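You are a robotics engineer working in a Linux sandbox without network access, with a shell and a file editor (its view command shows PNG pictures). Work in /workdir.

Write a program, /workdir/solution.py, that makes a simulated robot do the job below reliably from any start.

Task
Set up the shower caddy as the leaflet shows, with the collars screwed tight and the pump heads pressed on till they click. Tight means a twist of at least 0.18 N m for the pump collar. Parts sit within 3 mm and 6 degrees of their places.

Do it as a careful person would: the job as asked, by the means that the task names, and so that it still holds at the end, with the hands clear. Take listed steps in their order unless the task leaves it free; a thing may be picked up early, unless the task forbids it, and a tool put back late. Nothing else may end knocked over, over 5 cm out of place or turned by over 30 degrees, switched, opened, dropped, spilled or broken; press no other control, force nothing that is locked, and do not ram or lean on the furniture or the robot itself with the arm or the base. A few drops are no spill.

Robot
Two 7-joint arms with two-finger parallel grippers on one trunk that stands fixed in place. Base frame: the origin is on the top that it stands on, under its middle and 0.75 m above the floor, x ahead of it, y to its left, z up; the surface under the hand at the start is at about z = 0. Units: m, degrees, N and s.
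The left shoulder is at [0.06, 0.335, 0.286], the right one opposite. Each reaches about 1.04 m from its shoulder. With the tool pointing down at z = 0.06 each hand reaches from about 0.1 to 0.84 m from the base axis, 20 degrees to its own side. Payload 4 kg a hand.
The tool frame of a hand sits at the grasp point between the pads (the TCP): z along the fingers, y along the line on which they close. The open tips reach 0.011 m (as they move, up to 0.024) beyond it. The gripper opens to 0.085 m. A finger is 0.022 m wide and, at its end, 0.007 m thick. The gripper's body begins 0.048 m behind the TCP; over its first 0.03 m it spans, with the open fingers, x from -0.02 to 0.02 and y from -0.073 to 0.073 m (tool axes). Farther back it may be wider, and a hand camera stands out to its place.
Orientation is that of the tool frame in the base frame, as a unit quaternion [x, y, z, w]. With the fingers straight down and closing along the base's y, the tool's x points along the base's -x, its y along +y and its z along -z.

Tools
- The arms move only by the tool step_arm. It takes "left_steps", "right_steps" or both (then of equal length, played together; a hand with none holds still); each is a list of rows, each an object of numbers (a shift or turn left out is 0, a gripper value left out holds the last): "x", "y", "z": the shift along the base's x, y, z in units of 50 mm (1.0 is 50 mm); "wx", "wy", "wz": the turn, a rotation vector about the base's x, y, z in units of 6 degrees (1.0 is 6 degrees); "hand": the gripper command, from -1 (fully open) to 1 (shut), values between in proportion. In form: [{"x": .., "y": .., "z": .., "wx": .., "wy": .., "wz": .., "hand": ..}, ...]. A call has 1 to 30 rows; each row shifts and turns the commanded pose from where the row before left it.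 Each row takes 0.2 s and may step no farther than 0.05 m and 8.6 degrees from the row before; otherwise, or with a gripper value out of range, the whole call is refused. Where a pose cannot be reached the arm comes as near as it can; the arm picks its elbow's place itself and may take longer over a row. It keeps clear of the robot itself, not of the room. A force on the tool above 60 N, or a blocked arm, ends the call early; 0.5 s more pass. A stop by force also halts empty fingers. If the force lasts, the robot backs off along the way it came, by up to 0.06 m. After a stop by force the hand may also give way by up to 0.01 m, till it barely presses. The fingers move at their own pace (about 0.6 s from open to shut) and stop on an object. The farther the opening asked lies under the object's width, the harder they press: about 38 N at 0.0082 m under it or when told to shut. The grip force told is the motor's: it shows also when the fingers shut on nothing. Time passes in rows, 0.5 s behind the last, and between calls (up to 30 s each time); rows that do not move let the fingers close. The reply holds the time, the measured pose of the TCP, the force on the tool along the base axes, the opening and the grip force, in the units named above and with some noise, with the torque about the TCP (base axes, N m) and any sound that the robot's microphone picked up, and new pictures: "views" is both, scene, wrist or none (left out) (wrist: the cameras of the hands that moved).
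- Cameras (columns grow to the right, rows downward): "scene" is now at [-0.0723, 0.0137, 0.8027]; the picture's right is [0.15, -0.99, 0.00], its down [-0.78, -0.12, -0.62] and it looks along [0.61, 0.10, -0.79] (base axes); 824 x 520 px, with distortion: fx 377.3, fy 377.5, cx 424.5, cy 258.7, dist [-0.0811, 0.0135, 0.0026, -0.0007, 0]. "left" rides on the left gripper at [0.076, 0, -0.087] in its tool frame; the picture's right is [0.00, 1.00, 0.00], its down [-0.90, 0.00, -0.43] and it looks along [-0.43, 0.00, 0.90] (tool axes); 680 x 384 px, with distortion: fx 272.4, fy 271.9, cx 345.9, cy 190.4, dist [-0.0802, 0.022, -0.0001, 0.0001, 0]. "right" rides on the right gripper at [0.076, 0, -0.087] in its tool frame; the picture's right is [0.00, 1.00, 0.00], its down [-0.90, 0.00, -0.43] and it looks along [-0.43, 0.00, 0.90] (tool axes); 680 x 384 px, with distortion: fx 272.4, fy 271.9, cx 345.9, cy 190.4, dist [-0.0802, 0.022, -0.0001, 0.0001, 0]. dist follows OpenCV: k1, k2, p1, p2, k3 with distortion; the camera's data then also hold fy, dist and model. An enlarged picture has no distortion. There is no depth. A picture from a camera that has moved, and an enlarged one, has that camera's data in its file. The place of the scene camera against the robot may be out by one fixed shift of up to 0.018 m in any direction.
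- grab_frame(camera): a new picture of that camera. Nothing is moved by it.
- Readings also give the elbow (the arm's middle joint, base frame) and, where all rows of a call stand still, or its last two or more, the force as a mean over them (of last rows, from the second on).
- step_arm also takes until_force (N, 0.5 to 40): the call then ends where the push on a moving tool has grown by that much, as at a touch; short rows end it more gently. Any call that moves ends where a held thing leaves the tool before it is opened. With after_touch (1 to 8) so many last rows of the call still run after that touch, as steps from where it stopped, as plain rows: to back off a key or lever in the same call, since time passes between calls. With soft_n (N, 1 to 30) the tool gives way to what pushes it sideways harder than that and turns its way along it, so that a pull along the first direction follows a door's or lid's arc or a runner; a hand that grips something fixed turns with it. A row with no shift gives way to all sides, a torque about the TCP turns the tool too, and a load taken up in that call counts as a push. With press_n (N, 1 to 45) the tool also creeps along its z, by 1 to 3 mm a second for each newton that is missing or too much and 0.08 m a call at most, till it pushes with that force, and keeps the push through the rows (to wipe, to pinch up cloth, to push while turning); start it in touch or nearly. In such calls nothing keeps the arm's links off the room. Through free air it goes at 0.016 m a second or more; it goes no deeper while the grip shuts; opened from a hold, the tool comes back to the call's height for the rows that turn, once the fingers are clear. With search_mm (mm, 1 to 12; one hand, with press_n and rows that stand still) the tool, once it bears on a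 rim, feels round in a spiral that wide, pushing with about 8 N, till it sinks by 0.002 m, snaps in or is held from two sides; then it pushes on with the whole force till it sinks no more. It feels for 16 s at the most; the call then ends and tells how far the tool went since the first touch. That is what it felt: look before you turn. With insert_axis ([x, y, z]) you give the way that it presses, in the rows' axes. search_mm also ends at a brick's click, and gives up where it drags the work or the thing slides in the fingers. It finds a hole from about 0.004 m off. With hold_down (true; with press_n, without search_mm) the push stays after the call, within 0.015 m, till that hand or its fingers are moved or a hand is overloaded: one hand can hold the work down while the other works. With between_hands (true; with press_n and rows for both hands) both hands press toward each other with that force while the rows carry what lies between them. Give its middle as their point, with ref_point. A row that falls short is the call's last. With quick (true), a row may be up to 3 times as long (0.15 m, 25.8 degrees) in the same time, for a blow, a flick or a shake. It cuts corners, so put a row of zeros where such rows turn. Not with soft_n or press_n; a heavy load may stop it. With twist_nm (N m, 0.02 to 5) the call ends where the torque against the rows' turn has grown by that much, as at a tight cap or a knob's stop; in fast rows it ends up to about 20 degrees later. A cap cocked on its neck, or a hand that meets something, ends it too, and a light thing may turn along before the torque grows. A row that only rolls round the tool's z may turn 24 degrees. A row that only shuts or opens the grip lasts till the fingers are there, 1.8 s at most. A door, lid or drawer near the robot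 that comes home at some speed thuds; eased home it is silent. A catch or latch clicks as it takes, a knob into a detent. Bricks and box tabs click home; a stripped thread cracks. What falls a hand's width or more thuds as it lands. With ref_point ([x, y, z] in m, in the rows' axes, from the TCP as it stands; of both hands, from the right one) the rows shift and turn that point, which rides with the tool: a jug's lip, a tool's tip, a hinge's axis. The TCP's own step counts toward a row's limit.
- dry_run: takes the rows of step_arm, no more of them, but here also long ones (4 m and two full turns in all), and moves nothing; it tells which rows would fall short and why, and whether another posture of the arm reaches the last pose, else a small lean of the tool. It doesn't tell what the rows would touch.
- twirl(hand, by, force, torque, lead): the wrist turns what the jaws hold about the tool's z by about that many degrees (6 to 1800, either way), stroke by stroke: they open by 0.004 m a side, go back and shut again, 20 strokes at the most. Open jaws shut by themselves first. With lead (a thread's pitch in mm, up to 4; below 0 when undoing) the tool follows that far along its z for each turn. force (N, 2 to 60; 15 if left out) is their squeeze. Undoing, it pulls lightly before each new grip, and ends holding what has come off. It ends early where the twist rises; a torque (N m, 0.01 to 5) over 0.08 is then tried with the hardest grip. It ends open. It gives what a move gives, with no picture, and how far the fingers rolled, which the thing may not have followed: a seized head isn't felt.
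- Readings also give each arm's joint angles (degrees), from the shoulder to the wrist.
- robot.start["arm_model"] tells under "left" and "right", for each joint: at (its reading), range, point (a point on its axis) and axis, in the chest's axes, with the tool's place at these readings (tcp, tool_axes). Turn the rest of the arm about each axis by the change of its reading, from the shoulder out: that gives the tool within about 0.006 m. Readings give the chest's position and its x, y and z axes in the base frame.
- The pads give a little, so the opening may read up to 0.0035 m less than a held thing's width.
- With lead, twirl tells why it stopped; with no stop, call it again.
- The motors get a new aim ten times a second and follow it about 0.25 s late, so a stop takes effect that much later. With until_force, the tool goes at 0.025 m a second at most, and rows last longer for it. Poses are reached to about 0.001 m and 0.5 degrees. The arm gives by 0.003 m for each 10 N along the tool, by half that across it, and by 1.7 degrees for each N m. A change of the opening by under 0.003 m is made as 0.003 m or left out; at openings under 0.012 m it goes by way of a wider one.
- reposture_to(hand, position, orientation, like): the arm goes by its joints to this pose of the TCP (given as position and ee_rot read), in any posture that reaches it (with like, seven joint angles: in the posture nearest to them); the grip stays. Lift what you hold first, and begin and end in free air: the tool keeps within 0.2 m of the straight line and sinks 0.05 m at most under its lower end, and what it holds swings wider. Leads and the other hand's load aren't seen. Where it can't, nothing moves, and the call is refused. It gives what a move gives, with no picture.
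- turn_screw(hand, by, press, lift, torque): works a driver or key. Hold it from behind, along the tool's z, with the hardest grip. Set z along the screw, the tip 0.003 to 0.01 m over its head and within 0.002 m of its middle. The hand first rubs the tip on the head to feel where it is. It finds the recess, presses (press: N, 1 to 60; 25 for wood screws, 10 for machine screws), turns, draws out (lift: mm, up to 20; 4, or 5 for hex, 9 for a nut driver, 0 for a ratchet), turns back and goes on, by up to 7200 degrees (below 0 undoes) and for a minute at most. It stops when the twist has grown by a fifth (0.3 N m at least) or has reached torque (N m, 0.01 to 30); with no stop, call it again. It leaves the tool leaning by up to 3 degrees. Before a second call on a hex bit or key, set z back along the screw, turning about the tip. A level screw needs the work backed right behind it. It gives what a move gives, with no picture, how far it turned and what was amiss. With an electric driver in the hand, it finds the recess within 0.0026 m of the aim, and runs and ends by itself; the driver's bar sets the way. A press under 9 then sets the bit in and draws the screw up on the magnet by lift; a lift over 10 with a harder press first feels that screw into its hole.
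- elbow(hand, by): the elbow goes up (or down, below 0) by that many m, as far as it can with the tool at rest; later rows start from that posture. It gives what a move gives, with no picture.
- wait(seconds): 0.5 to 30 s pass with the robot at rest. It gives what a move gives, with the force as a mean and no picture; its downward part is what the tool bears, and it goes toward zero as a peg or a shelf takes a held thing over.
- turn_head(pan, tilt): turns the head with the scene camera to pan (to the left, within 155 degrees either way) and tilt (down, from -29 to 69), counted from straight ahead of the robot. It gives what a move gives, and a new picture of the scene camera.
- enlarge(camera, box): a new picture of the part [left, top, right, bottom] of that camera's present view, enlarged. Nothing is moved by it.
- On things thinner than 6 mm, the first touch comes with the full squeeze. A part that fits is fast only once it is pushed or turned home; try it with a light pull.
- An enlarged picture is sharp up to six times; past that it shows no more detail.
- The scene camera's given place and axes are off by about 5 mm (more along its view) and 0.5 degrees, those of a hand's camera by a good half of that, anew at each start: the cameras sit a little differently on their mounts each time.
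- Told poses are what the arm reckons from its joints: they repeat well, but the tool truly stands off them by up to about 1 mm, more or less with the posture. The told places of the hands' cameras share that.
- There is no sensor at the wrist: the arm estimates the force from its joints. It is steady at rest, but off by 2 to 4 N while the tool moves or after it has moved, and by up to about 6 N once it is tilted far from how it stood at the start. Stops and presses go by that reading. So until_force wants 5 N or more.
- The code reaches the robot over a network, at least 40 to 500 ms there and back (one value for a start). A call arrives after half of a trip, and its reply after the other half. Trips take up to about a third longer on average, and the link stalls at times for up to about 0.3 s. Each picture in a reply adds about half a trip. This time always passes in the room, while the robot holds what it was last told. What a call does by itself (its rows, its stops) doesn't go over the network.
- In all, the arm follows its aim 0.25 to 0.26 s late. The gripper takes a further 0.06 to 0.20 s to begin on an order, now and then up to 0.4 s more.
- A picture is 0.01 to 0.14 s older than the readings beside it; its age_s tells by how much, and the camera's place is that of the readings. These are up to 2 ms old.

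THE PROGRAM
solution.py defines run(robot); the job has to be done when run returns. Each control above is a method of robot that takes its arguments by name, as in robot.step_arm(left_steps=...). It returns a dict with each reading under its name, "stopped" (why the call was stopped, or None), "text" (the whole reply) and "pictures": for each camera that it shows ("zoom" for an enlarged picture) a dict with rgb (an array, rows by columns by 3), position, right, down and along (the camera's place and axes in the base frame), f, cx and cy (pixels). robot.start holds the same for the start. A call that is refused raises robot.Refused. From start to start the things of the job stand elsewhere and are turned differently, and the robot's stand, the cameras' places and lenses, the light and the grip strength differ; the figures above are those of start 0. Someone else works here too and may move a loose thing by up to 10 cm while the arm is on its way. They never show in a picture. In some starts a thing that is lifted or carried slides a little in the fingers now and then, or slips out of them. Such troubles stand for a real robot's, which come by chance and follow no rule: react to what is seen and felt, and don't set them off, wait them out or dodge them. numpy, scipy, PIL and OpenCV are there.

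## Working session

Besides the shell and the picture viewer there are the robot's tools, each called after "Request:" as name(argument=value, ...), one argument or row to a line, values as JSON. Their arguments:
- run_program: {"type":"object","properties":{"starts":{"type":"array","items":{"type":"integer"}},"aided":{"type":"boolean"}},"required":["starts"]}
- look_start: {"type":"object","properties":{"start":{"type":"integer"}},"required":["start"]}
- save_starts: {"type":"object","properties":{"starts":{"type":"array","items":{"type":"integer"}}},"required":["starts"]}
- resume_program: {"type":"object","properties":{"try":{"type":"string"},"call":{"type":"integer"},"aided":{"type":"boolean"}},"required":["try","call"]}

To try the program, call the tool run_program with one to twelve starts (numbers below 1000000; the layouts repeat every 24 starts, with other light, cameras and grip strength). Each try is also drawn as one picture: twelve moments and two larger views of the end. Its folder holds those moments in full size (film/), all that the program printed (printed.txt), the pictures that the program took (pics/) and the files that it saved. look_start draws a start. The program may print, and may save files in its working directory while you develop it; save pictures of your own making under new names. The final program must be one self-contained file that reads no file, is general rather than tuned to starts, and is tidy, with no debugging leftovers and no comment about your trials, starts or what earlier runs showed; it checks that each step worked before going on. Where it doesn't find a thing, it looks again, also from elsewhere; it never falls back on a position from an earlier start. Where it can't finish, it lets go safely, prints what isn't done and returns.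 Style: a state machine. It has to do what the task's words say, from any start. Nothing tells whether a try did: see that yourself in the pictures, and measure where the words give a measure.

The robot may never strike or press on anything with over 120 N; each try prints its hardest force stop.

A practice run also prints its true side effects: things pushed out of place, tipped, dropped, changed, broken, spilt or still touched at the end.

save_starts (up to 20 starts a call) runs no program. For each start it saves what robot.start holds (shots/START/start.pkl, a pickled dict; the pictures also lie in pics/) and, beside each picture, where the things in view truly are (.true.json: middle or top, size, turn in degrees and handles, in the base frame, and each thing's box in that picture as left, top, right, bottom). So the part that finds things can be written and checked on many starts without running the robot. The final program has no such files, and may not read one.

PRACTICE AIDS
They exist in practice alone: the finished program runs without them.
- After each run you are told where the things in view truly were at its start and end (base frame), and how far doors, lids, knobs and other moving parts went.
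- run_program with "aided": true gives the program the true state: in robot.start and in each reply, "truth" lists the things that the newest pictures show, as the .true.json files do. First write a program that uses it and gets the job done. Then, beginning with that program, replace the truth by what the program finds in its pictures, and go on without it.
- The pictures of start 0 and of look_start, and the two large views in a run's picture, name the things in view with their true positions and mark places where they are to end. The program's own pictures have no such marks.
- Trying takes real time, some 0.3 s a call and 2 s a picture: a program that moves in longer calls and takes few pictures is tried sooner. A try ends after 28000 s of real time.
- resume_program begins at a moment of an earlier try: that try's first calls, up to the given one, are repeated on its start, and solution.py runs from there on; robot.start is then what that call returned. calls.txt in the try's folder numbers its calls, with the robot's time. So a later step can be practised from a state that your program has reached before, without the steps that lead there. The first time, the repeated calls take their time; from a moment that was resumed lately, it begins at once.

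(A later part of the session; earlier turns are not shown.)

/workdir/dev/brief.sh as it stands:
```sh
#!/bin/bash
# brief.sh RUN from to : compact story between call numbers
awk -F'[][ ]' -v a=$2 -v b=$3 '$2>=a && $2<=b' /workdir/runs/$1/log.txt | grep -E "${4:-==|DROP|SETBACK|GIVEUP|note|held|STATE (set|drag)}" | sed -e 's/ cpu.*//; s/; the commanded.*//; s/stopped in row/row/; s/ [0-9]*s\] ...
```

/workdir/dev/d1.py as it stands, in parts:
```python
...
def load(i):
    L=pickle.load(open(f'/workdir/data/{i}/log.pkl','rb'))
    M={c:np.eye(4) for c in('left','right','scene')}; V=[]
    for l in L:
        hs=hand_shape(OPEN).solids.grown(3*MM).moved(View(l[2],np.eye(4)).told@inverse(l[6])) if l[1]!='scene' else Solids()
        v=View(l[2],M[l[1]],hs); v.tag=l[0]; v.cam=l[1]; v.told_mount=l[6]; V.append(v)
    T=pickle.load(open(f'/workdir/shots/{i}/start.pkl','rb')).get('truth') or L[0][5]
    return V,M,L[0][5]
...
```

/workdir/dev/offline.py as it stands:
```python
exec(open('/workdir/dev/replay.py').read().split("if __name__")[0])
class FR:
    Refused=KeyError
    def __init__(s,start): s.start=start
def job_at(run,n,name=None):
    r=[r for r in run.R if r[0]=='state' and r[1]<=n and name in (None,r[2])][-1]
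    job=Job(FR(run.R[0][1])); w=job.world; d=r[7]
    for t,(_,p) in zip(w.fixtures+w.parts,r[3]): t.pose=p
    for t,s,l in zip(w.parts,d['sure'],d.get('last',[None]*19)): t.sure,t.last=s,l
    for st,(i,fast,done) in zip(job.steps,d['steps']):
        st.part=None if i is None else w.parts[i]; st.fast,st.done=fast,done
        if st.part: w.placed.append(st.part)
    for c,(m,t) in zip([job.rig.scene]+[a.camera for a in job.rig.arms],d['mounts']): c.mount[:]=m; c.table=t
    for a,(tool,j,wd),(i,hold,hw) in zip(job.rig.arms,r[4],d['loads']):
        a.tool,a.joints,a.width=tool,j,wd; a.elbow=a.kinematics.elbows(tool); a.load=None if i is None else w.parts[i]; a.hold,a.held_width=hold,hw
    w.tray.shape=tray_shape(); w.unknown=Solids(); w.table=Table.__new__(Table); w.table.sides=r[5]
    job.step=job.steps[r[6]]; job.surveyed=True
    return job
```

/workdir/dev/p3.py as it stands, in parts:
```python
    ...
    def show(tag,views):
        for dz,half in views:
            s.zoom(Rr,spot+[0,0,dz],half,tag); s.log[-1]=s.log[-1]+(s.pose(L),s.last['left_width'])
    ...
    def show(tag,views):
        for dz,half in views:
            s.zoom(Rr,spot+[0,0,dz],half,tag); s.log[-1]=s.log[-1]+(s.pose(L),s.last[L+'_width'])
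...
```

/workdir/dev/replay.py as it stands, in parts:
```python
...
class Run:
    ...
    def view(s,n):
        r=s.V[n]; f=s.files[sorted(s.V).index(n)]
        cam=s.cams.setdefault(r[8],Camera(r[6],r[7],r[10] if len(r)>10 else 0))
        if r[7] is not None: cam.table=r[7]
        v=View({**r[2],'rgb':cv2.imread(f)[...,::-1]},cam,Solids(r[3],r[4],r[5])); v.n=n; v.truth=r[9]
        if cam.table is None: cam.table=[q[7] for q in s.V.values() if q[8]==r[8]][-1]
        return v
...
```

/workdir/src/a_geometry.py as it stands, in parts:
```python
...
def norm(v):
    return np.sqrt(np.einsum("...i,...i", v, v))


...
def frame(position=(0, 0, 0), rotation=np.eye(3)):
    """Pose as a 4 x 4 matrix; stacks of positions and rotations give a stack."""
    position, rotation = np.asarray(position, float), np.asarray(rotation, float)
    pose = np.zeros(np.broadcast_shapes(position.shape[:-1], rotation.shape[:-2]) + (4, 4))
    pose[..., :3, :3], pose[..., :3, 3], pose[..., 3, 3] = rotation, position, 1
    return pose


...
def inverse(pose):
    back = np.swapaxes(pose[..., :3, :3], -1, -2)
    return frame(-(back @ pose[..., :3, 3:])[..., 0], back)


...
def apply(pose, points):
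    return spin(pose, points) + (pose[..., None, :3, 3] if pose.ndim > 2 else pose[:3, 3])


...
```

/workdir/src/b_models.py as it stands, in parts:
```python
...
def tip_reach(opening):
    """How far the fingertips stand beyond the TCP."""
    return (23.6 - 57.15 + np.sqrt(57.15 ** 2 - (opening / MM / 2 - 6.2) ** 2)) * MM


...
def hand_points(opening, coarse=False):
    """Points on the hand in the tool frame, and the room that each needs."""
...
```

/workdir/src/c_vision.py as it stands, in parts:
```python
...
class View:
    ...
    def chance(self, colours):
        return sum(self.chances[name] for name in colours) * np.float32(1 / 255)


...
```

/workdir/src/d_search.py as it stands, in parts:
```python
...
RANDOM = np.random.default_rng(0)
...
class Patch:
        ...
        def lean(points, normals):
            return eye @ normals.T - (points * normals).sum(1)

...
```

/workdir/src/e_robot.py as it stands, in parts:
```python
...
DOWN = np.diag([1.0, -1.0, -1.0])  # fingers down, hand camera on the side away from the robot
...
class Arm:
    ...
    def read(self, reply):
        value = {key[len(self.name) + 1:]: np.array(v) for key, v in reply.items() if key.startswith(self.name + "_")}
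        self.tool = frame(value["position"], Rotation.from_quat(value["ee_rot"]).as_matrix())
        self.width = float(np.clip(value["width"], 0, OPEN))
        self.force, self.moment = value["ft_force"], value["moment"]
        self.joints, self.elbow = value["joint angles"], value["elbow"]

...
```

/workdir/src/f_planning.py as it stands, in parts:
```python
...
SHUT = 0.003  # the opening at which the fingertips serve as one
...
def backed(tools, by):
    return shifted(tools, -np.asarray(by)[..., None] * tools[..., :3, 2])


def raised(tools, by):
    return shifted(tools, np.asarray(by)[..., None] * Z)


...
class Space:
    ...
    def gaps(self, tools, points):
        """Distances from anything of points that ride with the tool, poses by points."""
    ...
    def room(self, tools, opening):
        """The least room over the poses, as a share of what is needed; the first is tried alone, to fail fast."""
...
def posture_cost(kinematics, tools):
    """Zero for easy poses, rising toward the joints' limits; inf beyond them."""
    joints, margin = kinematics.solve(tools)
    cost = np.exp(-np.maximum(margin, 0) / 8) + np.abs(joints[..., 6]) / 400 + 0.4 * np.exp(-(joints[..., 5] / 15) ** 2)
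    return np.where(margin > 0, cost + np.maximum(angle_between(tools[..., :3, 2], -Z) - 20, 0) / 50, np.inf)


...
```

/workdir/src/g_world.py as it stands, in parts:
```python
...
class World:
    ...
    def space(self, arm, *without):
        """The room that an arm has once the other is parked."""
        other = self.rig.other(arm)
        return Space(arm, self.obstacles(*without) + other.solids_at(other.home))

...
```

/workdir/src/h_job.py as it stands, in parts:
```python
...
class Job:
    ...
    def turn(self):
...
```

View /workdir/scratch/o.png

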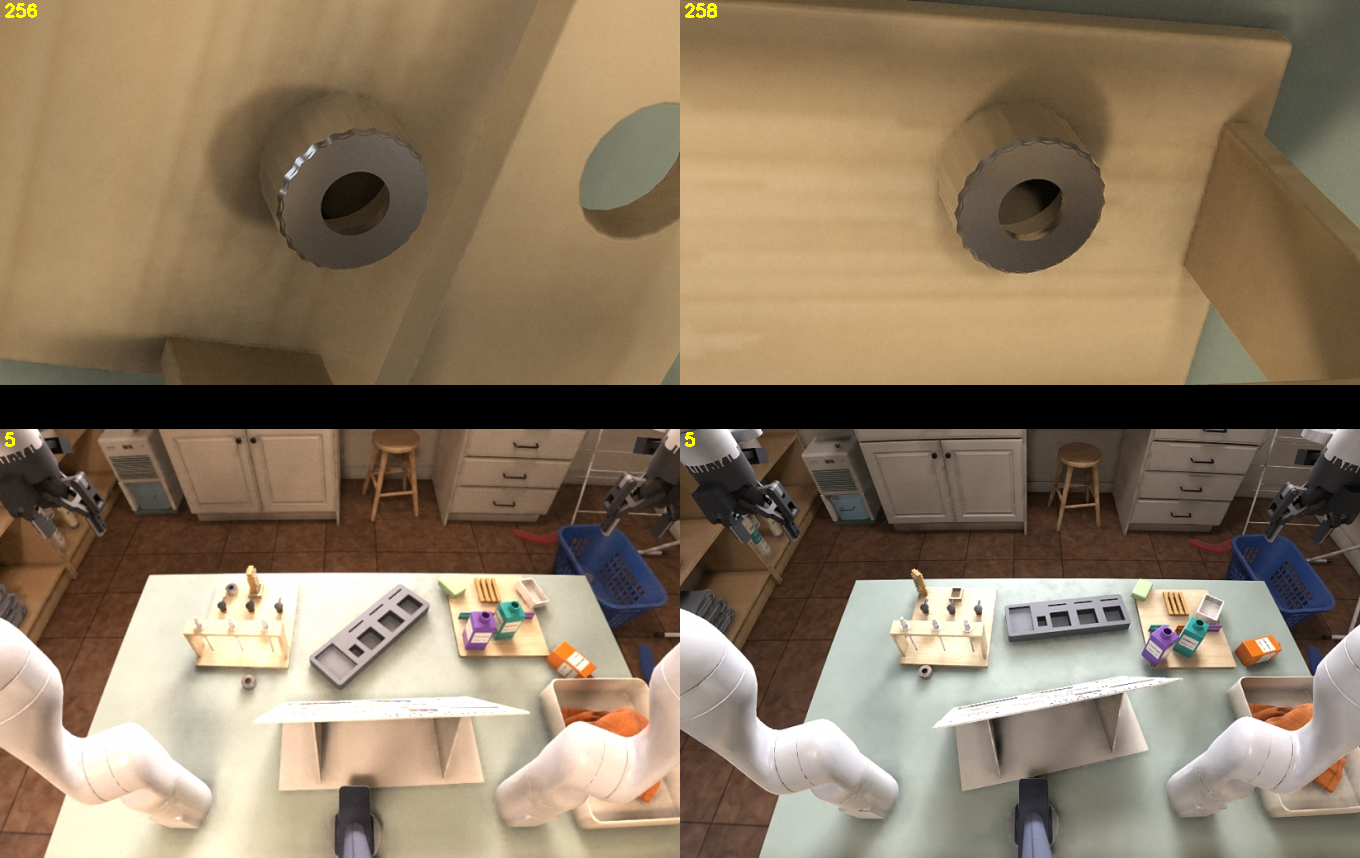

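```bash
cd /workdir; export OMP_NUM_THREADS=1 OPENBLAS_NUM_THREADS=1; cat dev/t6.py; sed -n '/^def tip_reach/,$p' src/b_models.py
```

```text
# planner on randomly dropped parts: t6.py kindsubstring count [seed] [near]
exec(open('/workdir/dev/offline.py').read())
import sys,time,collections
names=['018_start2','018_start4','018_start8','018_start13','018_start18','018_start19','018_start22','020_start3']
runs={}
def rests(shape):
    h=ConvexHull(shape.hull); com=shape.skin[:,:3].T@shape.skin[:,6]/shape.skin[:,6].sum(); out=[]
    eq=np.unique(h.equations.round(3),axis=0)
    from scipy.spatial import Delaunay
    for e in eq:
        n=unit(e[:3]); d=shape.hull@n; foot=shape.hull[d>d.max()-0.3*MM]
        R=Rotation.align_vectors([[0,0,-1]],[n])[0].as_matrix()
        try: ok=Delaunay((foot@R.T)[:,:2]).find_simplex((R@com)[:2])>=0
        except Exception: ok=False
        if ok: out.append((R,ConvexHull((foot@R.T)[:,:2]).volume**0.5/(d.max()-com@n)))
    return out
rng=np.random.default_rng(int(sys.argv[3]) if len(sys.argv)>3 else 0); near=float(sys.argv[4]) if len(sys.argv)>4 else 0.15
res=collections.Counter()
for key in sys.argv[1].split(','):
  for k in range(int(sys.argv[2])):
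    name=names[rng.integers(len(names))]
    if name not in runs: r=Run.__new__(Run); r.R=[q for q in pickle.load(open(f'/workdir/runs/{name}/rec.pkl','rb')) if q[0] not in('view','sight')]; runs[name]=r
    run=runs[name]; steps=leaflet_steps()
    cands=[r for r in run.R if r[0]=='state' and r[2]=='plan' and key in steps[r[6]].kind.name and not any(l[0] is not None for l in r[7]['loads'])]
    r=cands[rng.integers(len(cands))]; job=job_at(run,r[1],'plan'); w=job.world
    same=[p for p in job.loose_parts if p.name==job.step.kind.name and p.sure]; part=same[0]
    for p in same[1:]: p.sure=False
    R=rests(part.shape); wt=np.array([x[1] for x in R]); j=rng.choice(len(R),p=wt/wt.sum()); around=w.obstacles(part)
    while True:
        pose=frame(rotation=turn(Z,rng.uniform(0,360))@R[j][0]); pose[:3,3]=w.caddy.middle+np.r_[rng.uniform(-0.3,0.3,2),0]
        pose[2,3]-=apply(pose,part.shape.hull)[:,2].min(); cl=apply(pose,part.shape.cloud)
        gap=around.distances(cl).min()
        if gap>0.001 and w.caddy.solids.distances(cl).min()<near and w.table.inset(pose[:3,3])>0.05: break
    part.pose=pose; t=time.time()
    try:
        s=job.plan(); out='drag' if s is State.DRAG else 'pickup' if not job.move.leave else 'handover' if job.move.then else 'direct'
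    except Setback as e: out='NONE'
    res[key,out]+=1
    if out not in('direct','handover') or time.time()-t>40: print(name,r[1],part.name,(pose[:3,3]*1000).round().tolist(),'up',pose[2,:3].round(2).tolist(),f'gap {gap*1000:.0f}',out,f'{time.time()-t:.0f}s',flush=True)
print(sorted(res.items()))
def tip_reach(opening):
    """How far the fingertips stand beyond the TCP."""
    return (23.6 - 57.15 + np.sqrt(57.15 ** 2 - (opening / MM / 2 - 6.2) ** 2)) * MM


@functools.lru_cache(maxsize=None)
def hand_shape(opening):
    """Gripper, camera and wrist in the tool frame; the first two solids are the pads."""
    half, tip = opening / MM / 2, tip_reach(opening) / MM
    shape = Shape()

    def block(x, y, z):
        low, high = np.sort([x, y, z]).T
        shape.box(high - low, (low + high) / 2, drawn=False)

    def link(start, end, width):
        way = np.r_[0, np.subtract(end, start)]
        shape.box((width, 14, norm(way) + 12), np.r_[0, start] + way / 2,
                  axes=np.c_[X, np.cross(unit(way), X), unit(way)], drawn=False)

    for s in (-1, 1):
        block((-11, 11), (s * half, s * (half + 6.7)), (tip - PAD_LENGTH, tip))
    for s in (-1, 1):
        block((-8, 8), (s * (half + 6.7), s * (half + 13)), (tip - 46, tip - 6.5))
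        block((-14, 14), (s * (half + 1), s * (half + 26)), (tip - 55, tip - 42))
    for s in (-1, 1):
        link((s * (half + 25.5), tip - 51), (s * (54 + 0.22 * half), -68 - 0.013 * half ** 2), 28)
        link((s * (half + 7), tip - 46), (s * 12.7, -86), 39)
    block((-20, 20), (-25, 25), (-78, -48))
    block((-30, 30), (-45, 45), (-100, -76))
    block((-52, -36), (-20, 20), (-118, -85))
    shape.cylinder(77, -150, -86, drawn=False)
    block((62, 97), (-22, 22), (-116, -84))
    block((36, 66), (-10, 10), (-126, -100))
    block((30, 82), (-46, 46), (-185, -132))
    return shape.cylinder(86, -260, -150, drawn=False)


def surface_points(solids, steps):
    """Points all over the solids' surfaces, with the index of the solid that each lies on."""
    points, owners = [], []
    for i, (pose, half, is_round, step) in enumerate(zip(solids.poses, solids.halves, solids.rounds, steps)):
        ticks = [np.linspace(-1, 1, int(np.ceil(2 * h / step)) + 1) for h in half]
        grid = np.stack(np.meshgrid(*ticks), -1).reshape(-1, 3)
        grid = grid[np.abs(grid).max(1) > 0.999]
        if is_round:
            grid[:, :2] = unit(grid[:, :2]) * np.abs(grid[:, :2]).max(1, keepdims=True)
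        points.append(apply(pose, grid * half))
        owners.append(np.full(len(grid), i))
    return np.vstack(points), np.concatenate(owners)


@functools.lru_cache(maxsize=None)
def hand_points(opening, coarse=False):
    """Points on the hand in the tool frame, and the room that each needs."""
    solids = hand_shape(opening).solids
    steps, needs = np.repeat([[3.7, 1], [5, 2.5], [7, 4.5], [9, 7.5], [15, 14]], [2, 4, 4, 6, 2], 0).T * MM
    points, owners = surface_points(solids, np.maximum(2 * steps, 0.014) if coarse else steps)
    corner = np.maximum(np.abs(points[:, [0, 2]] - (0, tip_reach(opening) - 0.019)) - (0.006, 0.014), 0)
    keep = (owners > 1) | (norm(corner) < 5.3 * MM) | coarse
    keep &= solids.grown(-MM).distances(points).min(0) > 0
    return points[keep], needs[owners[keep]]


def hand_probes(opening):
    """A few points of the hand, for a first rough check."""
    half, tip = opening / 2 + 0.004, tip_reach(opening)
    corners = [(0.011, half, tip), (0.011, half, tip - 0.02), (0.014, half + 0.022, tip - 0.05), (0.02, 0.02, -0.048),
               (0.014, 0.06, -0.075), (0.03, 0.045, -0.08)]
    mirrored = np.array(corners)[:, None] * np.array(list(itertools.product((-1, 1), (-1, 1), [1])))
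    return np.vstack([mirrored.reshape(-1, 3), (0.097, 0, -0.084), (0.062, 0, -0.084), (-0.052, 0, -0.085)])


class Kinematics:
    """The joints of one arm, from the robot's own model of it."""

    def __init__(self, name, start, tool):
        model = start["arm_model"][name]
        self.side, self.tool = 1 if name == "left" else -1, tool
        self.points, self.axes = np.array(model["point"]) + start["chest position"], unit(np.array(model["axis"]))
        self.readings, self.ranges = np.array(model["at"]), np.array(model["range"]).T
        self.shoulder, elbow, wrist = self.points[[1, 3, 5]]
        self.upper, self.fore, self.hand = norm(elbow - self.shoulder), norm(wrist - elbow), norm(tool[:3, 3] - wrist)

    def wrist(self, tools):
        return tools[..., :3, 3] - self.hand * tools[..., :3, 2]

    def solve(self, tools):
        """Joint angles with the elbow at its highest, and the least margin to a limit (below 0: out of reach)."""
        way = self.wrist(tools) - self.shoulder
        span, level = norm(way), norm(way[..., :2])
        a, b = self.upper, self.fore
        swing = heading(way) + self.side * np.degrees(0.0065 / np.maximum(level, 0.05))
        bend = np.degrees(np.arccos(np.clip((span ** 2 - a * a - b * b) / (2 * a * b), -1, 1)))
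        lift = np.degrees(np.arctan2(level, way[..., 2])
                          - np.arccos(np.clip((a * a + span ** 2 - b * b) / (2 * a * span), -1, 1)))
        rest = np.swapaxes(turn(Z, swing) @ turn(Y, lift + bend), -1, -2) @ tools[..., :3, :3] @ turn(Z, 180)
        twist, fold = heading(rest[..., :, 2]), angle_between(rest[..., :, 2], Z)
        roll = twist + heading(rest[..., 2, :] * (-1, 1, 1))
        through = np.abs(twist) > 90  # the wrist is bent the other way
        twist = wrapped(twist + 180 * through) * np.minimum(fold / 45, 1)
        roll = wrapped(roll - twist)
        joints = [-self.side * swing, lift, 0 * lift, bend, self.side * twist, fold * (1 - 2 * through), self.side * roll]
        return np.stack(joints, -1), np.min([bend - 10, 142 - bend, 114 - fold, 168 - np.abs(roll)], 0)

    def elbows(self, tools):
        joints, _ = self.solve(tools)
        return self.shoulder + self.upper * (turn(Z, -self.side * joints[..., 0]) @ turn(Y, joints[..., 1]))[..., 2]

    def link_points(self, tools, elbows):
        """Points along the middle of the upper arm, the forearm and the wrist."""
        wrists = self.wrist(tools)
        return np.concatenate([np.linspace(self.shoulder, elbows, 8)[3:], np.linspace(elbows, wrists, 7),
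                               [wrists + 0.04 * tools[:, :3, 2]]]).swapaxes(0, 1)

    def track(self, joints, tools):
        """Follow close poses with the least joint motion, as the arm does: the last joints and all elbows, or None."""
        elbows = []
        for tool in [*tools, tools[-1], tools[-1]]:
            turns = turn(self.axes, joints - self.readings)
            hinges = frame(self.points - np.einsum("nij,nj->ni", turns, self.points), turns)
            chain = np.array(list(itertools.accumulate(hinges, np.matmul)))
            points, axes = apply(chain, self.points[:, None])[:, 0], spin(chain, self.axes[:, None])[:, 0]
            pose = chain[-1] @ self.tool
            error, free = difference(tool, pose), np.ones(7, bool)
            jacobian = np.c_[np.cross(axes, pose[:3, 3] - points), axes].T
            for _ in range(2):
                part = jacobian * free
                step = np.degrees(part.T @ np.linalg.solve(part @ part.T + 1e-5 * np.eye(6), error))
                free &= (joints + step > self.ranges[0] + 2) & (joints + step < self.ranges[1] - 2)
            if np.abs(step).max() > 25 or norm(error[:3]) > 0.03 or norm(error[3:]) > 0.2:
                return None
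            joints = joints + step * free
            elbows.append(points[3])
        elbows = np.array(elbows[1:-1])
        sunk = (self.elbows(tools) - elbows)[:, 2]
        return (joints, elbows) if norm(error) < 0.004 and sunk.max() < max(sunk[0], 0) + 0.08 else None


def sweep(start, end, extra_turns, fractions):
    """Poses along a straight move: the tool's z swings over directly, the roll may go the long way round."""
    swing = np.cross(start[:3, 2], end[:3, 2])
    swing = unit(swing) * np.radians(angle_between(start[:3, 2], end[:3, 2]))
    swung = rotation_of(swing) @ start[:3, :3]
    roll = heading(swung.T @ end[:3, 0]) + 360 * extra_turns
    rotations = rotation_of(fractions[:, None] * swing) @ start[:3, :3] @ turn(Z, roll * fractions)
    size = norm(end[:3, 3] - start[:3, 3]), np.hypot(roll, np.degrees(norm(swing)))
    return frame(start[:3, 3] + fractions[:, None] * (end[:3, 3] - start[:3, 3]), rotations), size


def paced(start, end, extra_turns=0, stride=0.048):
    """The poses of the rows of one straight move that starts and ends gently."""
    _, (length, angle) = sweep(start, end, extra_turns, np.ones(1))
    need = max(length / stride, angle / 8.3)
    for count in itertools.count(1):
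        speeds = np.minimum(1, 0.36 * np.minimum(np.arange(count) + 1, np.arange(count, 0, -1)))
        if speeds.sum() >= need:
            return sweep(start, end, extra_turns, np.cumsum(speeds) / speeds.sum())[0]


def as_rows(start, poses):
    rows = []
    for pose in poses:
        twist = difference(pose, start)
        values = np.r_[twist[:3] / 0.05, np.degrees(twist[3:]) / 6]
        rows.append(dict(zip(("x", "y", "z", "wx", "wy", "wz"), values.tolist())))
        start = pose
    return rows
```

```bash
cd /workdir; export OMP_NUM_THREADS=1 OPENBLAS_NUM_THREADS=1; cat > scratch/q2.py <<'EOF'
import re, glob, numpy as np
n=0
for f in sorted(glob.glob('/workdir/runs/0[12][0-9]_*/log.txt')):
    L=open(f).read().split('\n')
    if sum('== ' in l for l in L)<3: continue
    n+=1
    for i,l in enumerate(L):
        if 'in approach : it is not where it was' in l:
            plan=[x for x in L[:i] if '== ' in x][-1]; name=re.search(r'== (.*?) (left|right)',plan)[1]; a=np.array(eval(re.search(r'from (\[.*?\])',plan)[1]))
            j=next((j for j in range(i,len(L)) if f'SOUGHT {name} True' in L[j]),None)
            if j is None: print(f.split('/')[-2],name,'lost'); continue
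            note=[x for x in L[i:j] if f'note {name}' in x][-1]; b=np.array(eval(re.search(r' (\[.*?\])',note)[1]))
            if np.linalg.norm(b-a)>12: print(f.split('/')[-2],l.split(']')[0],name,a.round(),(b-a).round(),re.search(r'y\S+ t\S+',plan)[0],re.search(r'y\S+ t\S+',note)[0])
print(n)
EOF
python3 scratch/q2.py
```

```text
016_start13 tube lost
016_start8 head lost
017_start22 tube lost
017_start22 tube lost
017_start22 tube lost
017_start22 tube lost
017_start22 tube lost
017_start22 tube lost
017_start22 tube lost
017_start22 tube lost
017_start22 tube lost
017_start22 tube lost
017_start22 tube lost
017_start22 tube lost
017_start3 tube lost
017_start3 tube lost
017_start3 tube lost
017_start3 tube lost
017_start3 tube lost
017_start3 tube lost
017_start3 tube lost
017_start3 tube lost
017_start3 tube lost
017_start3 tube lost
017_start6 tube lost
018_start13 grid lost
019_start14 collar lost
019_start3 orange bottle lost
020_start1 [172 367s collar [622. 386.   7.] [27. 63. -7.] y46.3 t28.0 y99.9 t0.0
020_start12 [664 1382s collar [450. 248.  20.] [ -71. -184.   -2.] y-118.8 t7.1 y-81.7 t180.0
020_start12 collar lost
020_start5 [417 921s collar [343.  97.  10.] [ 32. -15.  13.] y47.7 t0.0 y-23.7 t160.2
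021_start6 [408 1167s teal plate [572.  33.   2.] [ 70. -62.   0.] y30.2 t90.0 y-153.5 t90.0
023_start24 [82 185s orange bottle [ 761. -450.   25.] [ 31. -66.   0.] y-134.5 t90.0 y47.1 t90.0
023_start28 orange bottle lost
023_start29 [247 611s collar [253. 229.  12.] [-51. -59.  -2.] y-17.7 t0.0 y-45.8 t1.3
023_start45 [181 497s collar [416. 253.  10.] [ 27. -16.  -2.] y88.5 t35.0 y-116.4 t25.4
023_start47 [75 181s purple bottle [ 439. -302.   12.] [-36.  60.  13.] y-89.9 t0.0 y-12.8 t90.0
023_start47 orange bottle lost
49
```

```bash
cd /workdir; export OMP_NUM_THREADS=1 OPENBLAS_NUM_THREADS=1; dev/brief.sh 023_start45 36 200 'SETBACK|collar' 170 | head -12; cat > scratch/q3.py <<'EOF'
# jumps in the truth while no hand is near
import pickle, glob, numpy as np
for d in sorted(glob.glob('/workdir/runs/0[12][0-9]_*')):
    try: R=pickle.load(open(d+'/rec.pkl','rb'))
    except Exception: continue
    st=[r for r in R if r[0]=='start']
    if not st or not st[0][1].get('truth'): continue
    first={}
    T0=st[0][1]['truth']; gone=set()
    for r in R:
        if r[0]=='view' and len(r)>9 and r[9]:
            for t in r[9]:
                c=np.array(t['centre']); same=[(np.linalg.norm(c-u['centre']),i) for i,u in enumerate(T0) if u['name']==t['name']]
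                cad=T0[0]
                if same and 0.02<min(same)[0]<0.13 and c[2]<0.09 and np.linalg.norm(c[:2]-cad['centre'][:2])>0.15 and t['name'] not in gone and c[2]<T0[min(same)[1]]['centre'][2]+0.004:
                    gone.add(t['name']); i=min(same)[1]
                    held=[q for q in R if q[0]=='state' and q[1]<r[1] and q[2]=='carry']
                    if d.split('/')[-1][:3] in('016','018','023'): print(d.split('/')[-1],r[1],t['name'],((c-T0[i]['centre'])*1000).round(),T0[i].get('yaw'),t.get('yaw'),t.get('tilt'))
EOF
python3 scratch/q3.py
```

```text
[41] note collar [474.9,206.0,5.6] y103.9 t22.3 p0.67 c0.78 s3.29 TRUE[-0.1,-0.6,-0.1] t20 y92.0
[41] note collar [416.2,253.1,9.6] y88.5 t35.0 p0.58 c0.76 s2.82
[41] note collar [177.4,92.6,6.1] y-75.0 t21.1 p0.61 c0.60 s2.63
[152] == collar right cost 0.7 lean 17 w 34 from [474.9,206.0,5.6] y103.9 t22.3
[155] sight collar #[154,155] d[0.1,-0.3,0.1] r[0.1,-0.0,-0.1] p0.68 (0.56:1.3/0.76:1.6) c0.70 TRUE[-0.2,-0.2,-0.3] t20 y92.0
[161] held collar #[160,161] firm p0.68 loose p0.70 [-0.1,0.3,-0.2] [-0.3,1.6,-0.4] firm (0.68:1.1/0.63:0.7) TRUE[0.2,0.3,0.7] t2 y61.0
[167] sight collar #[166,167] d[0.3,0.6,-0.6] r[0.1,0.3,-0.0] p0.59 (0.52:1.3/0.65:0.9) c-0.00 TRUE[0.2,-0.2,0.7] t0 y61.0
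[177] sight collar #[176,177] d[-0.0,0.3,-0.3] r[0.1,-0.4,-0.0] p0.62 (0.61:1.3/0.61:1.3) c-0.10 TRUE[-0.4,0.1,0.6] t0 y51.0
[177] == collar left cost 1.0 lean 13 w 34 from [416.2,253.1,9.6] y88.5 t35.0
[181] sight collar #[180,181] d[1.2,5.0,1.6] r[-0.0,-0.3,0.3] p0.14 (0.10:1.5/0.17:1.6) c-0.85 UNFIT
[181] SETBACK collar in approach : it is not where it was
[185] sight collar #[183,184,185] d[-0.0,-0.3,-0.5] r[0.0,2.1,-0.0] p0.61 (0.59:1.3/0.00:0.0/0.61:1.3) c-0.10 TRUE[-0.9,0.1,0.7] t0 y51.0
016_start0 20 name plate [ 53. -53.   0.] 135.0 135.0 0
016_start0 76 refill bottle [88. 40.  0.] -45.0 -42.0 90
018_start13 346 soap grid [-87.  29.   0.] 88.0 89.0 0
018_start2 412 soap grid [-27.  30.   0.] -11.0 -10.0 0
023_start24 81 refill bottle [ 33. -65.   0.] -45.0 -43.0 90
```

```bash
cd /workdir; export OMP_NUM_THREADS=1 OPENBLAS_NUM_THREADS=1; cat > scratch/p9.py <<'EOF'
exec(open('/workdir/dev/offline.py').read())
run=Run('023_start29'); job=job_at(run,310,'plan'); w=job.world
part=[p for p in job.loose_parts if p.name=='collar'][0]
print((inverse(w.rack.pose)@part.pose)[:3,3]*1000, [(p.name,(apply(inverse(w.rack.pose),p.middle)*1000).round()) for p in job.loose_parts if norm(p.middle-part.middle)<0.25])
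N=20000; rng=RANDOM
tip=part.middle*(1,1,0)+0.0285*Z
az=rng.uniform(0,360,N); lean=rng.uniform(0,70,N); roll=rng.uniform(-180,180,N)
tools=backed(frame(tip,turn(Z,az)@DOWN@turn(Y,lean)@turn(Z,roll)),tip_reach(SHUT)); tools=raised(tools,0.011*np.sin(np.radians(lean)))
for arm in job.rig.arms:
    sp=w.space(arm,part); c=posture_cost(arm.kinematics,tools); pts,needs=hand_points(SHUT,True)
    g=np.concatenate([(sp.gaps(t,pts)/needs).min(1) for t in np.array_split(tools,100)])
    for th in (0.3,0.6,1):
        ok=g>th; both=ok&np.isfinite(c); print(arm.name,th,ok.sum(),both.sum())
    for i in np.argsort(-np.where(np.isfinite(c),g,-9))[:6]: print('   ',round(az[i]-44),round(lean[i]),round(roll[i]),round(g[i],2),round(sp.room(tools[i,None],SHUT),2),round(c[i],1))
EOF
python3 scratch/p9.py
```

```text
[-5.111 48.868 11.757] [('collar', array([-5., 49., 21.])), ('head', array([136.,  75.,  32.])), ('head', array([136.,  -0.,  32.])), ('head', array([136., -75.,  32.])), ('teal plate', array([76., 75., 21.])), ('purple plate', array([76., 75., 21.])), ('orange plate', array([76., 75., 21.])), ('brush', array([215., 100.,  56.]))]
left 0.3 778 612
left 0.6 474 372
left 1 232 175
    170 54 -21 2.69 2.69 1.3
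    176 55 -18 2.6 2.59 1.5
    175 57 -23 2.39 2.33 1.3
    171 55 -34 2.38 2.38 1.1
    188 52 17 2.37 2.37 1.5
    186 51 12 2.37 2.37 1.9
right 0.3 778 319
right 0.6 474 188
right 1 232 81
    -36 68 -93 2.34 -4.56 1.1
    -36 70 -81 2.27 -4.43 1.2
    -35 66 -65 2.15 -4.69 1.2
    27 51 39 2.1 -0.73 1.5
    26 54 -1 1.87 -0.73 1.6
    -39 67 -80 1.86 -4.8 1.1
```

```bash
cd /workdir; export OMP_NUM_THREADS=1 OPENBLAS_NUM_THREADS=1; dev/brief.sh 023_start29 0 40 'look|fixture|mount' 120 | head -24; python3 - <<'EOF'
exec(open('/workdir/dev/offline.py').read())
run=Run('023_start29'); ns=sorted(run.V)[:12]; print(ns)
v=run.view(ns[0]); 
ims=[v.rgb[...,::-1].copy()]+[np.dstack([(255*v.chance(c)).astype(np.uint8) for c in cs]) for cs in ((['table'],['wood'],['orange']),(['grey'],['white'],['chrome']))]
ims+=[run.view(n).rgb[...,::-1].copy() for n in ns[9:12]]
show(ims,list('abcdef'))
EOF
sed -n '1,/^class Match/p' src/c_vision.py | head -135
```

```text
[10] look [0.59,-0.02,0.03] #10 eye [0.57,-0.01,0.51] 3s
[12] look [0.32,0.2,0.03] #12 eye [0.34,0.11,0.5] 3s
[14] look [0.32,0.2,0.03] #14 eye [0.45,0.43,0.43] 3s
[16] look [0.32,0.2,0.03] #16 eye [0.19,0.43,0.43] 4s
[19] look [0.59,-0.02,0.03] #19 eye [0.68,-0.17,0.48] 7s
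[21] look [0.31,0.19,0.03] #21 eye [0.14,0.13,0.48] 4s
[23] look [0.31,0.19,0.03] #23 eye [0.56,0.1,0.43] 4s
[25] look [0.31,0.19,0.03] #25 eye [0.36,-0.07,0.43] 3s
[27] look [0.58,-0.01,0.02] #27 eye [0.6,0.04,0.33] 7s
[29] look [0.58,-0.01,0.02] #29 eye [0.55,-0.19,0.28] 3s
[31] look [0.58,-0.01,0.02] #31 eye [0.41,0.05,0.28] 5s
[34] look [0.58,-0.01,0.02] #34 eye [0.41,-0.07,0.28] 7s
[36] look [0.58,-0.01,0.02] #36 eye [0.71,0.1,0.28] 5s
[38] look [0.58,-0.01,0.02] #38 eye [0.55,0.16,0.28] 4s
[38] fixture caddy [576.3,-14.3,0.1] y-39.4 t0.0 TRUE[0.7,0.3,-1.3] t0 y-39.0
[38] fixture rack [240.5,138.1,0.1] y44.0 t0.0 
[38] fixture tray [294.8,190.8,-0.1] y44.0 t0.0 
[38] fixture leaflet [384.5,-173.0,0.0] y43.3 t0.0 
[38] fixture tub [634.6,-633.7,-0.0] y-135.1 t0.0 
[38] mount [-0.3,-0.4,1.1] [0.05,-0.13,0.29]
[38] mount [0.2,4.3,-3.2] [0.09,-0.19,-0.31]
[38] mount [-2.7,12.6,0.7] [0.03,-0.07,0.06]
[40] look [0.51,0.04,0.03] #40 eye [0.53,0.14,0.2] 10s
[5, 6, 7, 8, 10, 12, 14, 16, 19, 21, 23, 25]


# ------------------------------------------------------------------- vision

# Colours relative to the table's, as (brightness, red over green, blue over green) in logarithms:
# the share of the picture, the mean, and the lower triangle of the spread.
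COLOURS = {
    "table": (4, -0.01, 0.00, 0.00, 0.160, -0.002, 0.015, 0.005, -0.001, 0.017),
    "wood": (3, 0.04, 0.17, -0.14, 0.177, -0.008, 0.023, 0.013, -0.010, 0.024),
    "floor": (1, -1.15, 0.42, -0.12, 0.250, 0, 0.080, 0, 0, 0.060),
    "other": (1, -0.60, 0.10, -0.05, 0.600, 0, 0.400, 0, 0, 0.400),
    "grey": (1, -0.33, 0.05, 0.09, 0.141, 0.004, 0.015, 0.004, 0.001, 0.018),
    "white": (1, 0.11, 0.09, 0.01, 0.182, -0.020, 0.026, 0.029, -0.021, 0.027),
    "black": (1, -0.78, 0.13, -0.03, 0.254, 0.000, 0.043, -0.010, -0.074, 0.040),
    "chrome": (0.5, -0.41, 0.11, 0.02, 0.332, -0.025, 0.030, 0.028, -0.038, 0.032),
    "bristle": (0.5, -0.46, 0.24, -0.28, 0.299, -0.013, 0.070, 0.021, -0.101, 0.036),
    "timber": (1, -0.25, 0.30, -0.38, 0.310, -0.034, 0.025, 0.062, -0.042, 0.049),
    "green": (1, 0.03, -0.05, -0.23, 0.200, -0.007, 0.032, 0.020, 0.008, 0.029),
    "teal": (1, -0.50, -0.53, -0.02, 0.274, 0.062, 0.268, 0.010, -0.029, 0.032),
    "purple": (1, -0.41, 0.38, 0.57, 0.233, -0.021, 0.085, -0.023, 0.140, 0.098),
    "orange": (1, -0.51, 0.57, -0.58, 0.271, -0.048, 0.089, 0.075, -0.146, 0.098),
}


@dataclass
class Camera:
    """What is learnt about a camera: the error of its told pose and the colour in which it shows the table."""
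    mount: np.ndarray = field(default_factory=lambda: np.eye(4))
    table: np.ndarray = None
    slop: float = 0.0  # how far its pictures may disagree with where the hands reckon they are
    play: float = 4 * MM  # how far it may sit from its told place

    def balance(self, views):
        """Take the commonest pale green in the working area for the table."""
        area = np.array(list(itertools.product(spaced(0.25, 0.7, 0.01), spaced(-0.55, 0.55, 0.01), [0.0])))
        samples = []
        for view in views:
            pixels, _ = view.project(area)
            x, y = pixels[view.contains(pixels) & ~view.robot.hide(view.eye, area)].astype(int).T
            samples.append(np.log(view.rgb[y, x] + 10.0))
        samples = np.vstack(samples)
        tints, tint = samples[:, [0, 2]] - samples[:, 1:2], np.array([-0.04, -0.1])
        prior = np.exp(-0.5 * norm((tints - tint) / (0.08, 0.15)) ** 2)
        prior *= samples[:, 1] > np.quantile(samples[:, 1], 0.3)
        for width in (0.06, 0.04, 0.03, 0.03, 0.03):
            weight = prior * np.exp(-0.5 * (norm(tints - tint) / width) ** 2) + 1e-12
            tint = weight @ tints / weight.sum()
        self.table = weight @ samples / weight.sum()


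class View:
    """One picture with its camera and with the robot's own solids as they stood."""

    def __init__(self, picture, camera, robot=Solids()):
        self.rgb = np.ascontiguousarray(picture["rgb"])
        left, _, right = np.linalg.svd(np.c_[picture["right"], picture["down"], picture["along"]])
        self.told = frame(picture["position"], left @ right)
        self.camera, self.robot = camera, robot
        self.focal = np.array([picture["f"], picture.get("fy", picture["f"])])
        self.middle = np.array([picture["cx"], picture["cy"]])
        self.lens = np.array(picture.get("dist", np.zeros(5)), float)
        self.size = np.array(self.rgb.shape[1::-1])

    @property
    def pose(self):
        return self.told @ self.camera.mount

    @property
    def eye(self):
        return self.pose[:3, 3]

    def project(self, points):
        """Pixel places and depths."""
        pose = self.pose
        local = (points - pose[:3, 3]) @ pose[:3, :3]
        depth = np.maximum(local[..., 2], 1e-3)
        flat = local[..., :2] / depth[..., None]
        if self.lens.any():
            k1, k2, p1, p2, _ = self.lens
            x, y = flat[..., 0], flat[..., 1]
            r2 = np.minimum(x * x + y * y, 4)
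            flat = flat * (1 + r2 * (k1 + k2 * r2))[..., None] + np.stack(
                [2 * p1 * x * y + p2 * (r2 + 2 * x * x), p1 * (r2 + 2 * y * y) + 2 * p2 * x * y], -1)
        return flat * self.focal + self.middle, depth

    def rays(self, pixels):
        """Directions of unit depth through the pixels."""
        flat = ((pixels - self.middle) / self.focal).reshape(-1, 1, 2)
        flat = cv2.undistortPoints(flat, np.eye(3), self.lens)[:, 0]
        return spin(self.pose, np.c_[flat, np.ones(len(flat))])

    def contains(self, pixels, margin=2):
        return ((pixels > margin) & (pixels < self.size - 1 - margin)).all(-1)

    def box_round(self, points):
        """The part of the picture that shows the points, no smaller than is sharp when enlarged; else the whole."""
        pixels, _ = self.project(points)
        low, high = np.maximum(pixels.min(0), 0), np.minimum(pixels.max(0), self.size)
        if (high - low).min() < 4:
            low, high = 0, self.size
        half = np.clip((high - low) / 2 + 3, self.size / 11, self.size / 2)
        middle = np.clip((low + high) / 2, half, self.size - half)
        return np.r_[middle - half, middle + half].astype(int).tolist()

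    @functools.lru_cache(maxsize=14)
    def slopes(self, blur):
        """Colour gradients along x and y, as step heights relative to the local brightness."""
        smooth = cv2.GaussianBlur(self.rgb.astype(np.float32), (0, 0), blur)
        level = cv2.GaussianBlur(smooth.mean(2), (0, 0), 2 + 2 * blur)[..., None] + 30
        gain = np.float32(2.5 * np.hypot(blur, 1) / 8) / level
        return [cv2.Sobel(smooth, -1, *order) * gain for order in ((1, 0), (0, 1))]

    def chances(self):
        """Each colour's chance at each pixel, in 255ths; a clipped channel counts as at least that bright."""
        smooth = cv2.GaussianBlur(self.rgb.astype(np.float32), (0, 0), 0.8)
        red, green, blue = cv2.split(np.log(smooth + 10) - self.camera.table.astype(np.float32))
        light, warm, cool = (red + green + blue) / 3, red - green, blue - green
        clipped = smooth[..., 0] > 248, smooth[..., 1] > 248
        chances = {}
        for name, (share, l, w, c, ll, wl, ww, cl, cw, cc) in COLOURS.items():
            first = (light - l) / ll
            second, third = warm - w - wl * first, cool - c - cl * first
            second = np.where(clipped[0] & (second < 0), 0.2 * second, second) / ww
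            third = (np.where(clipped[1] & (third > 0), 0.3 * third, third) - cw * second) / cc
            chances[name] = share / (ll * ww * cc) / np.square(np.square(5 + first ** 2 + second ** 2 + third ** 2))
        total = sum(chances.values())
        return {name: (255 * chance / total).astype(np.uint8) for name, chance in chances.items()}

    def chance(self, colours):
        return sum(self.chances[name] for name in colours) * np.float32(1 / 255)


def sample(image, pixels):
    """Bilinear values at a 2-D array of pixel places."""
```

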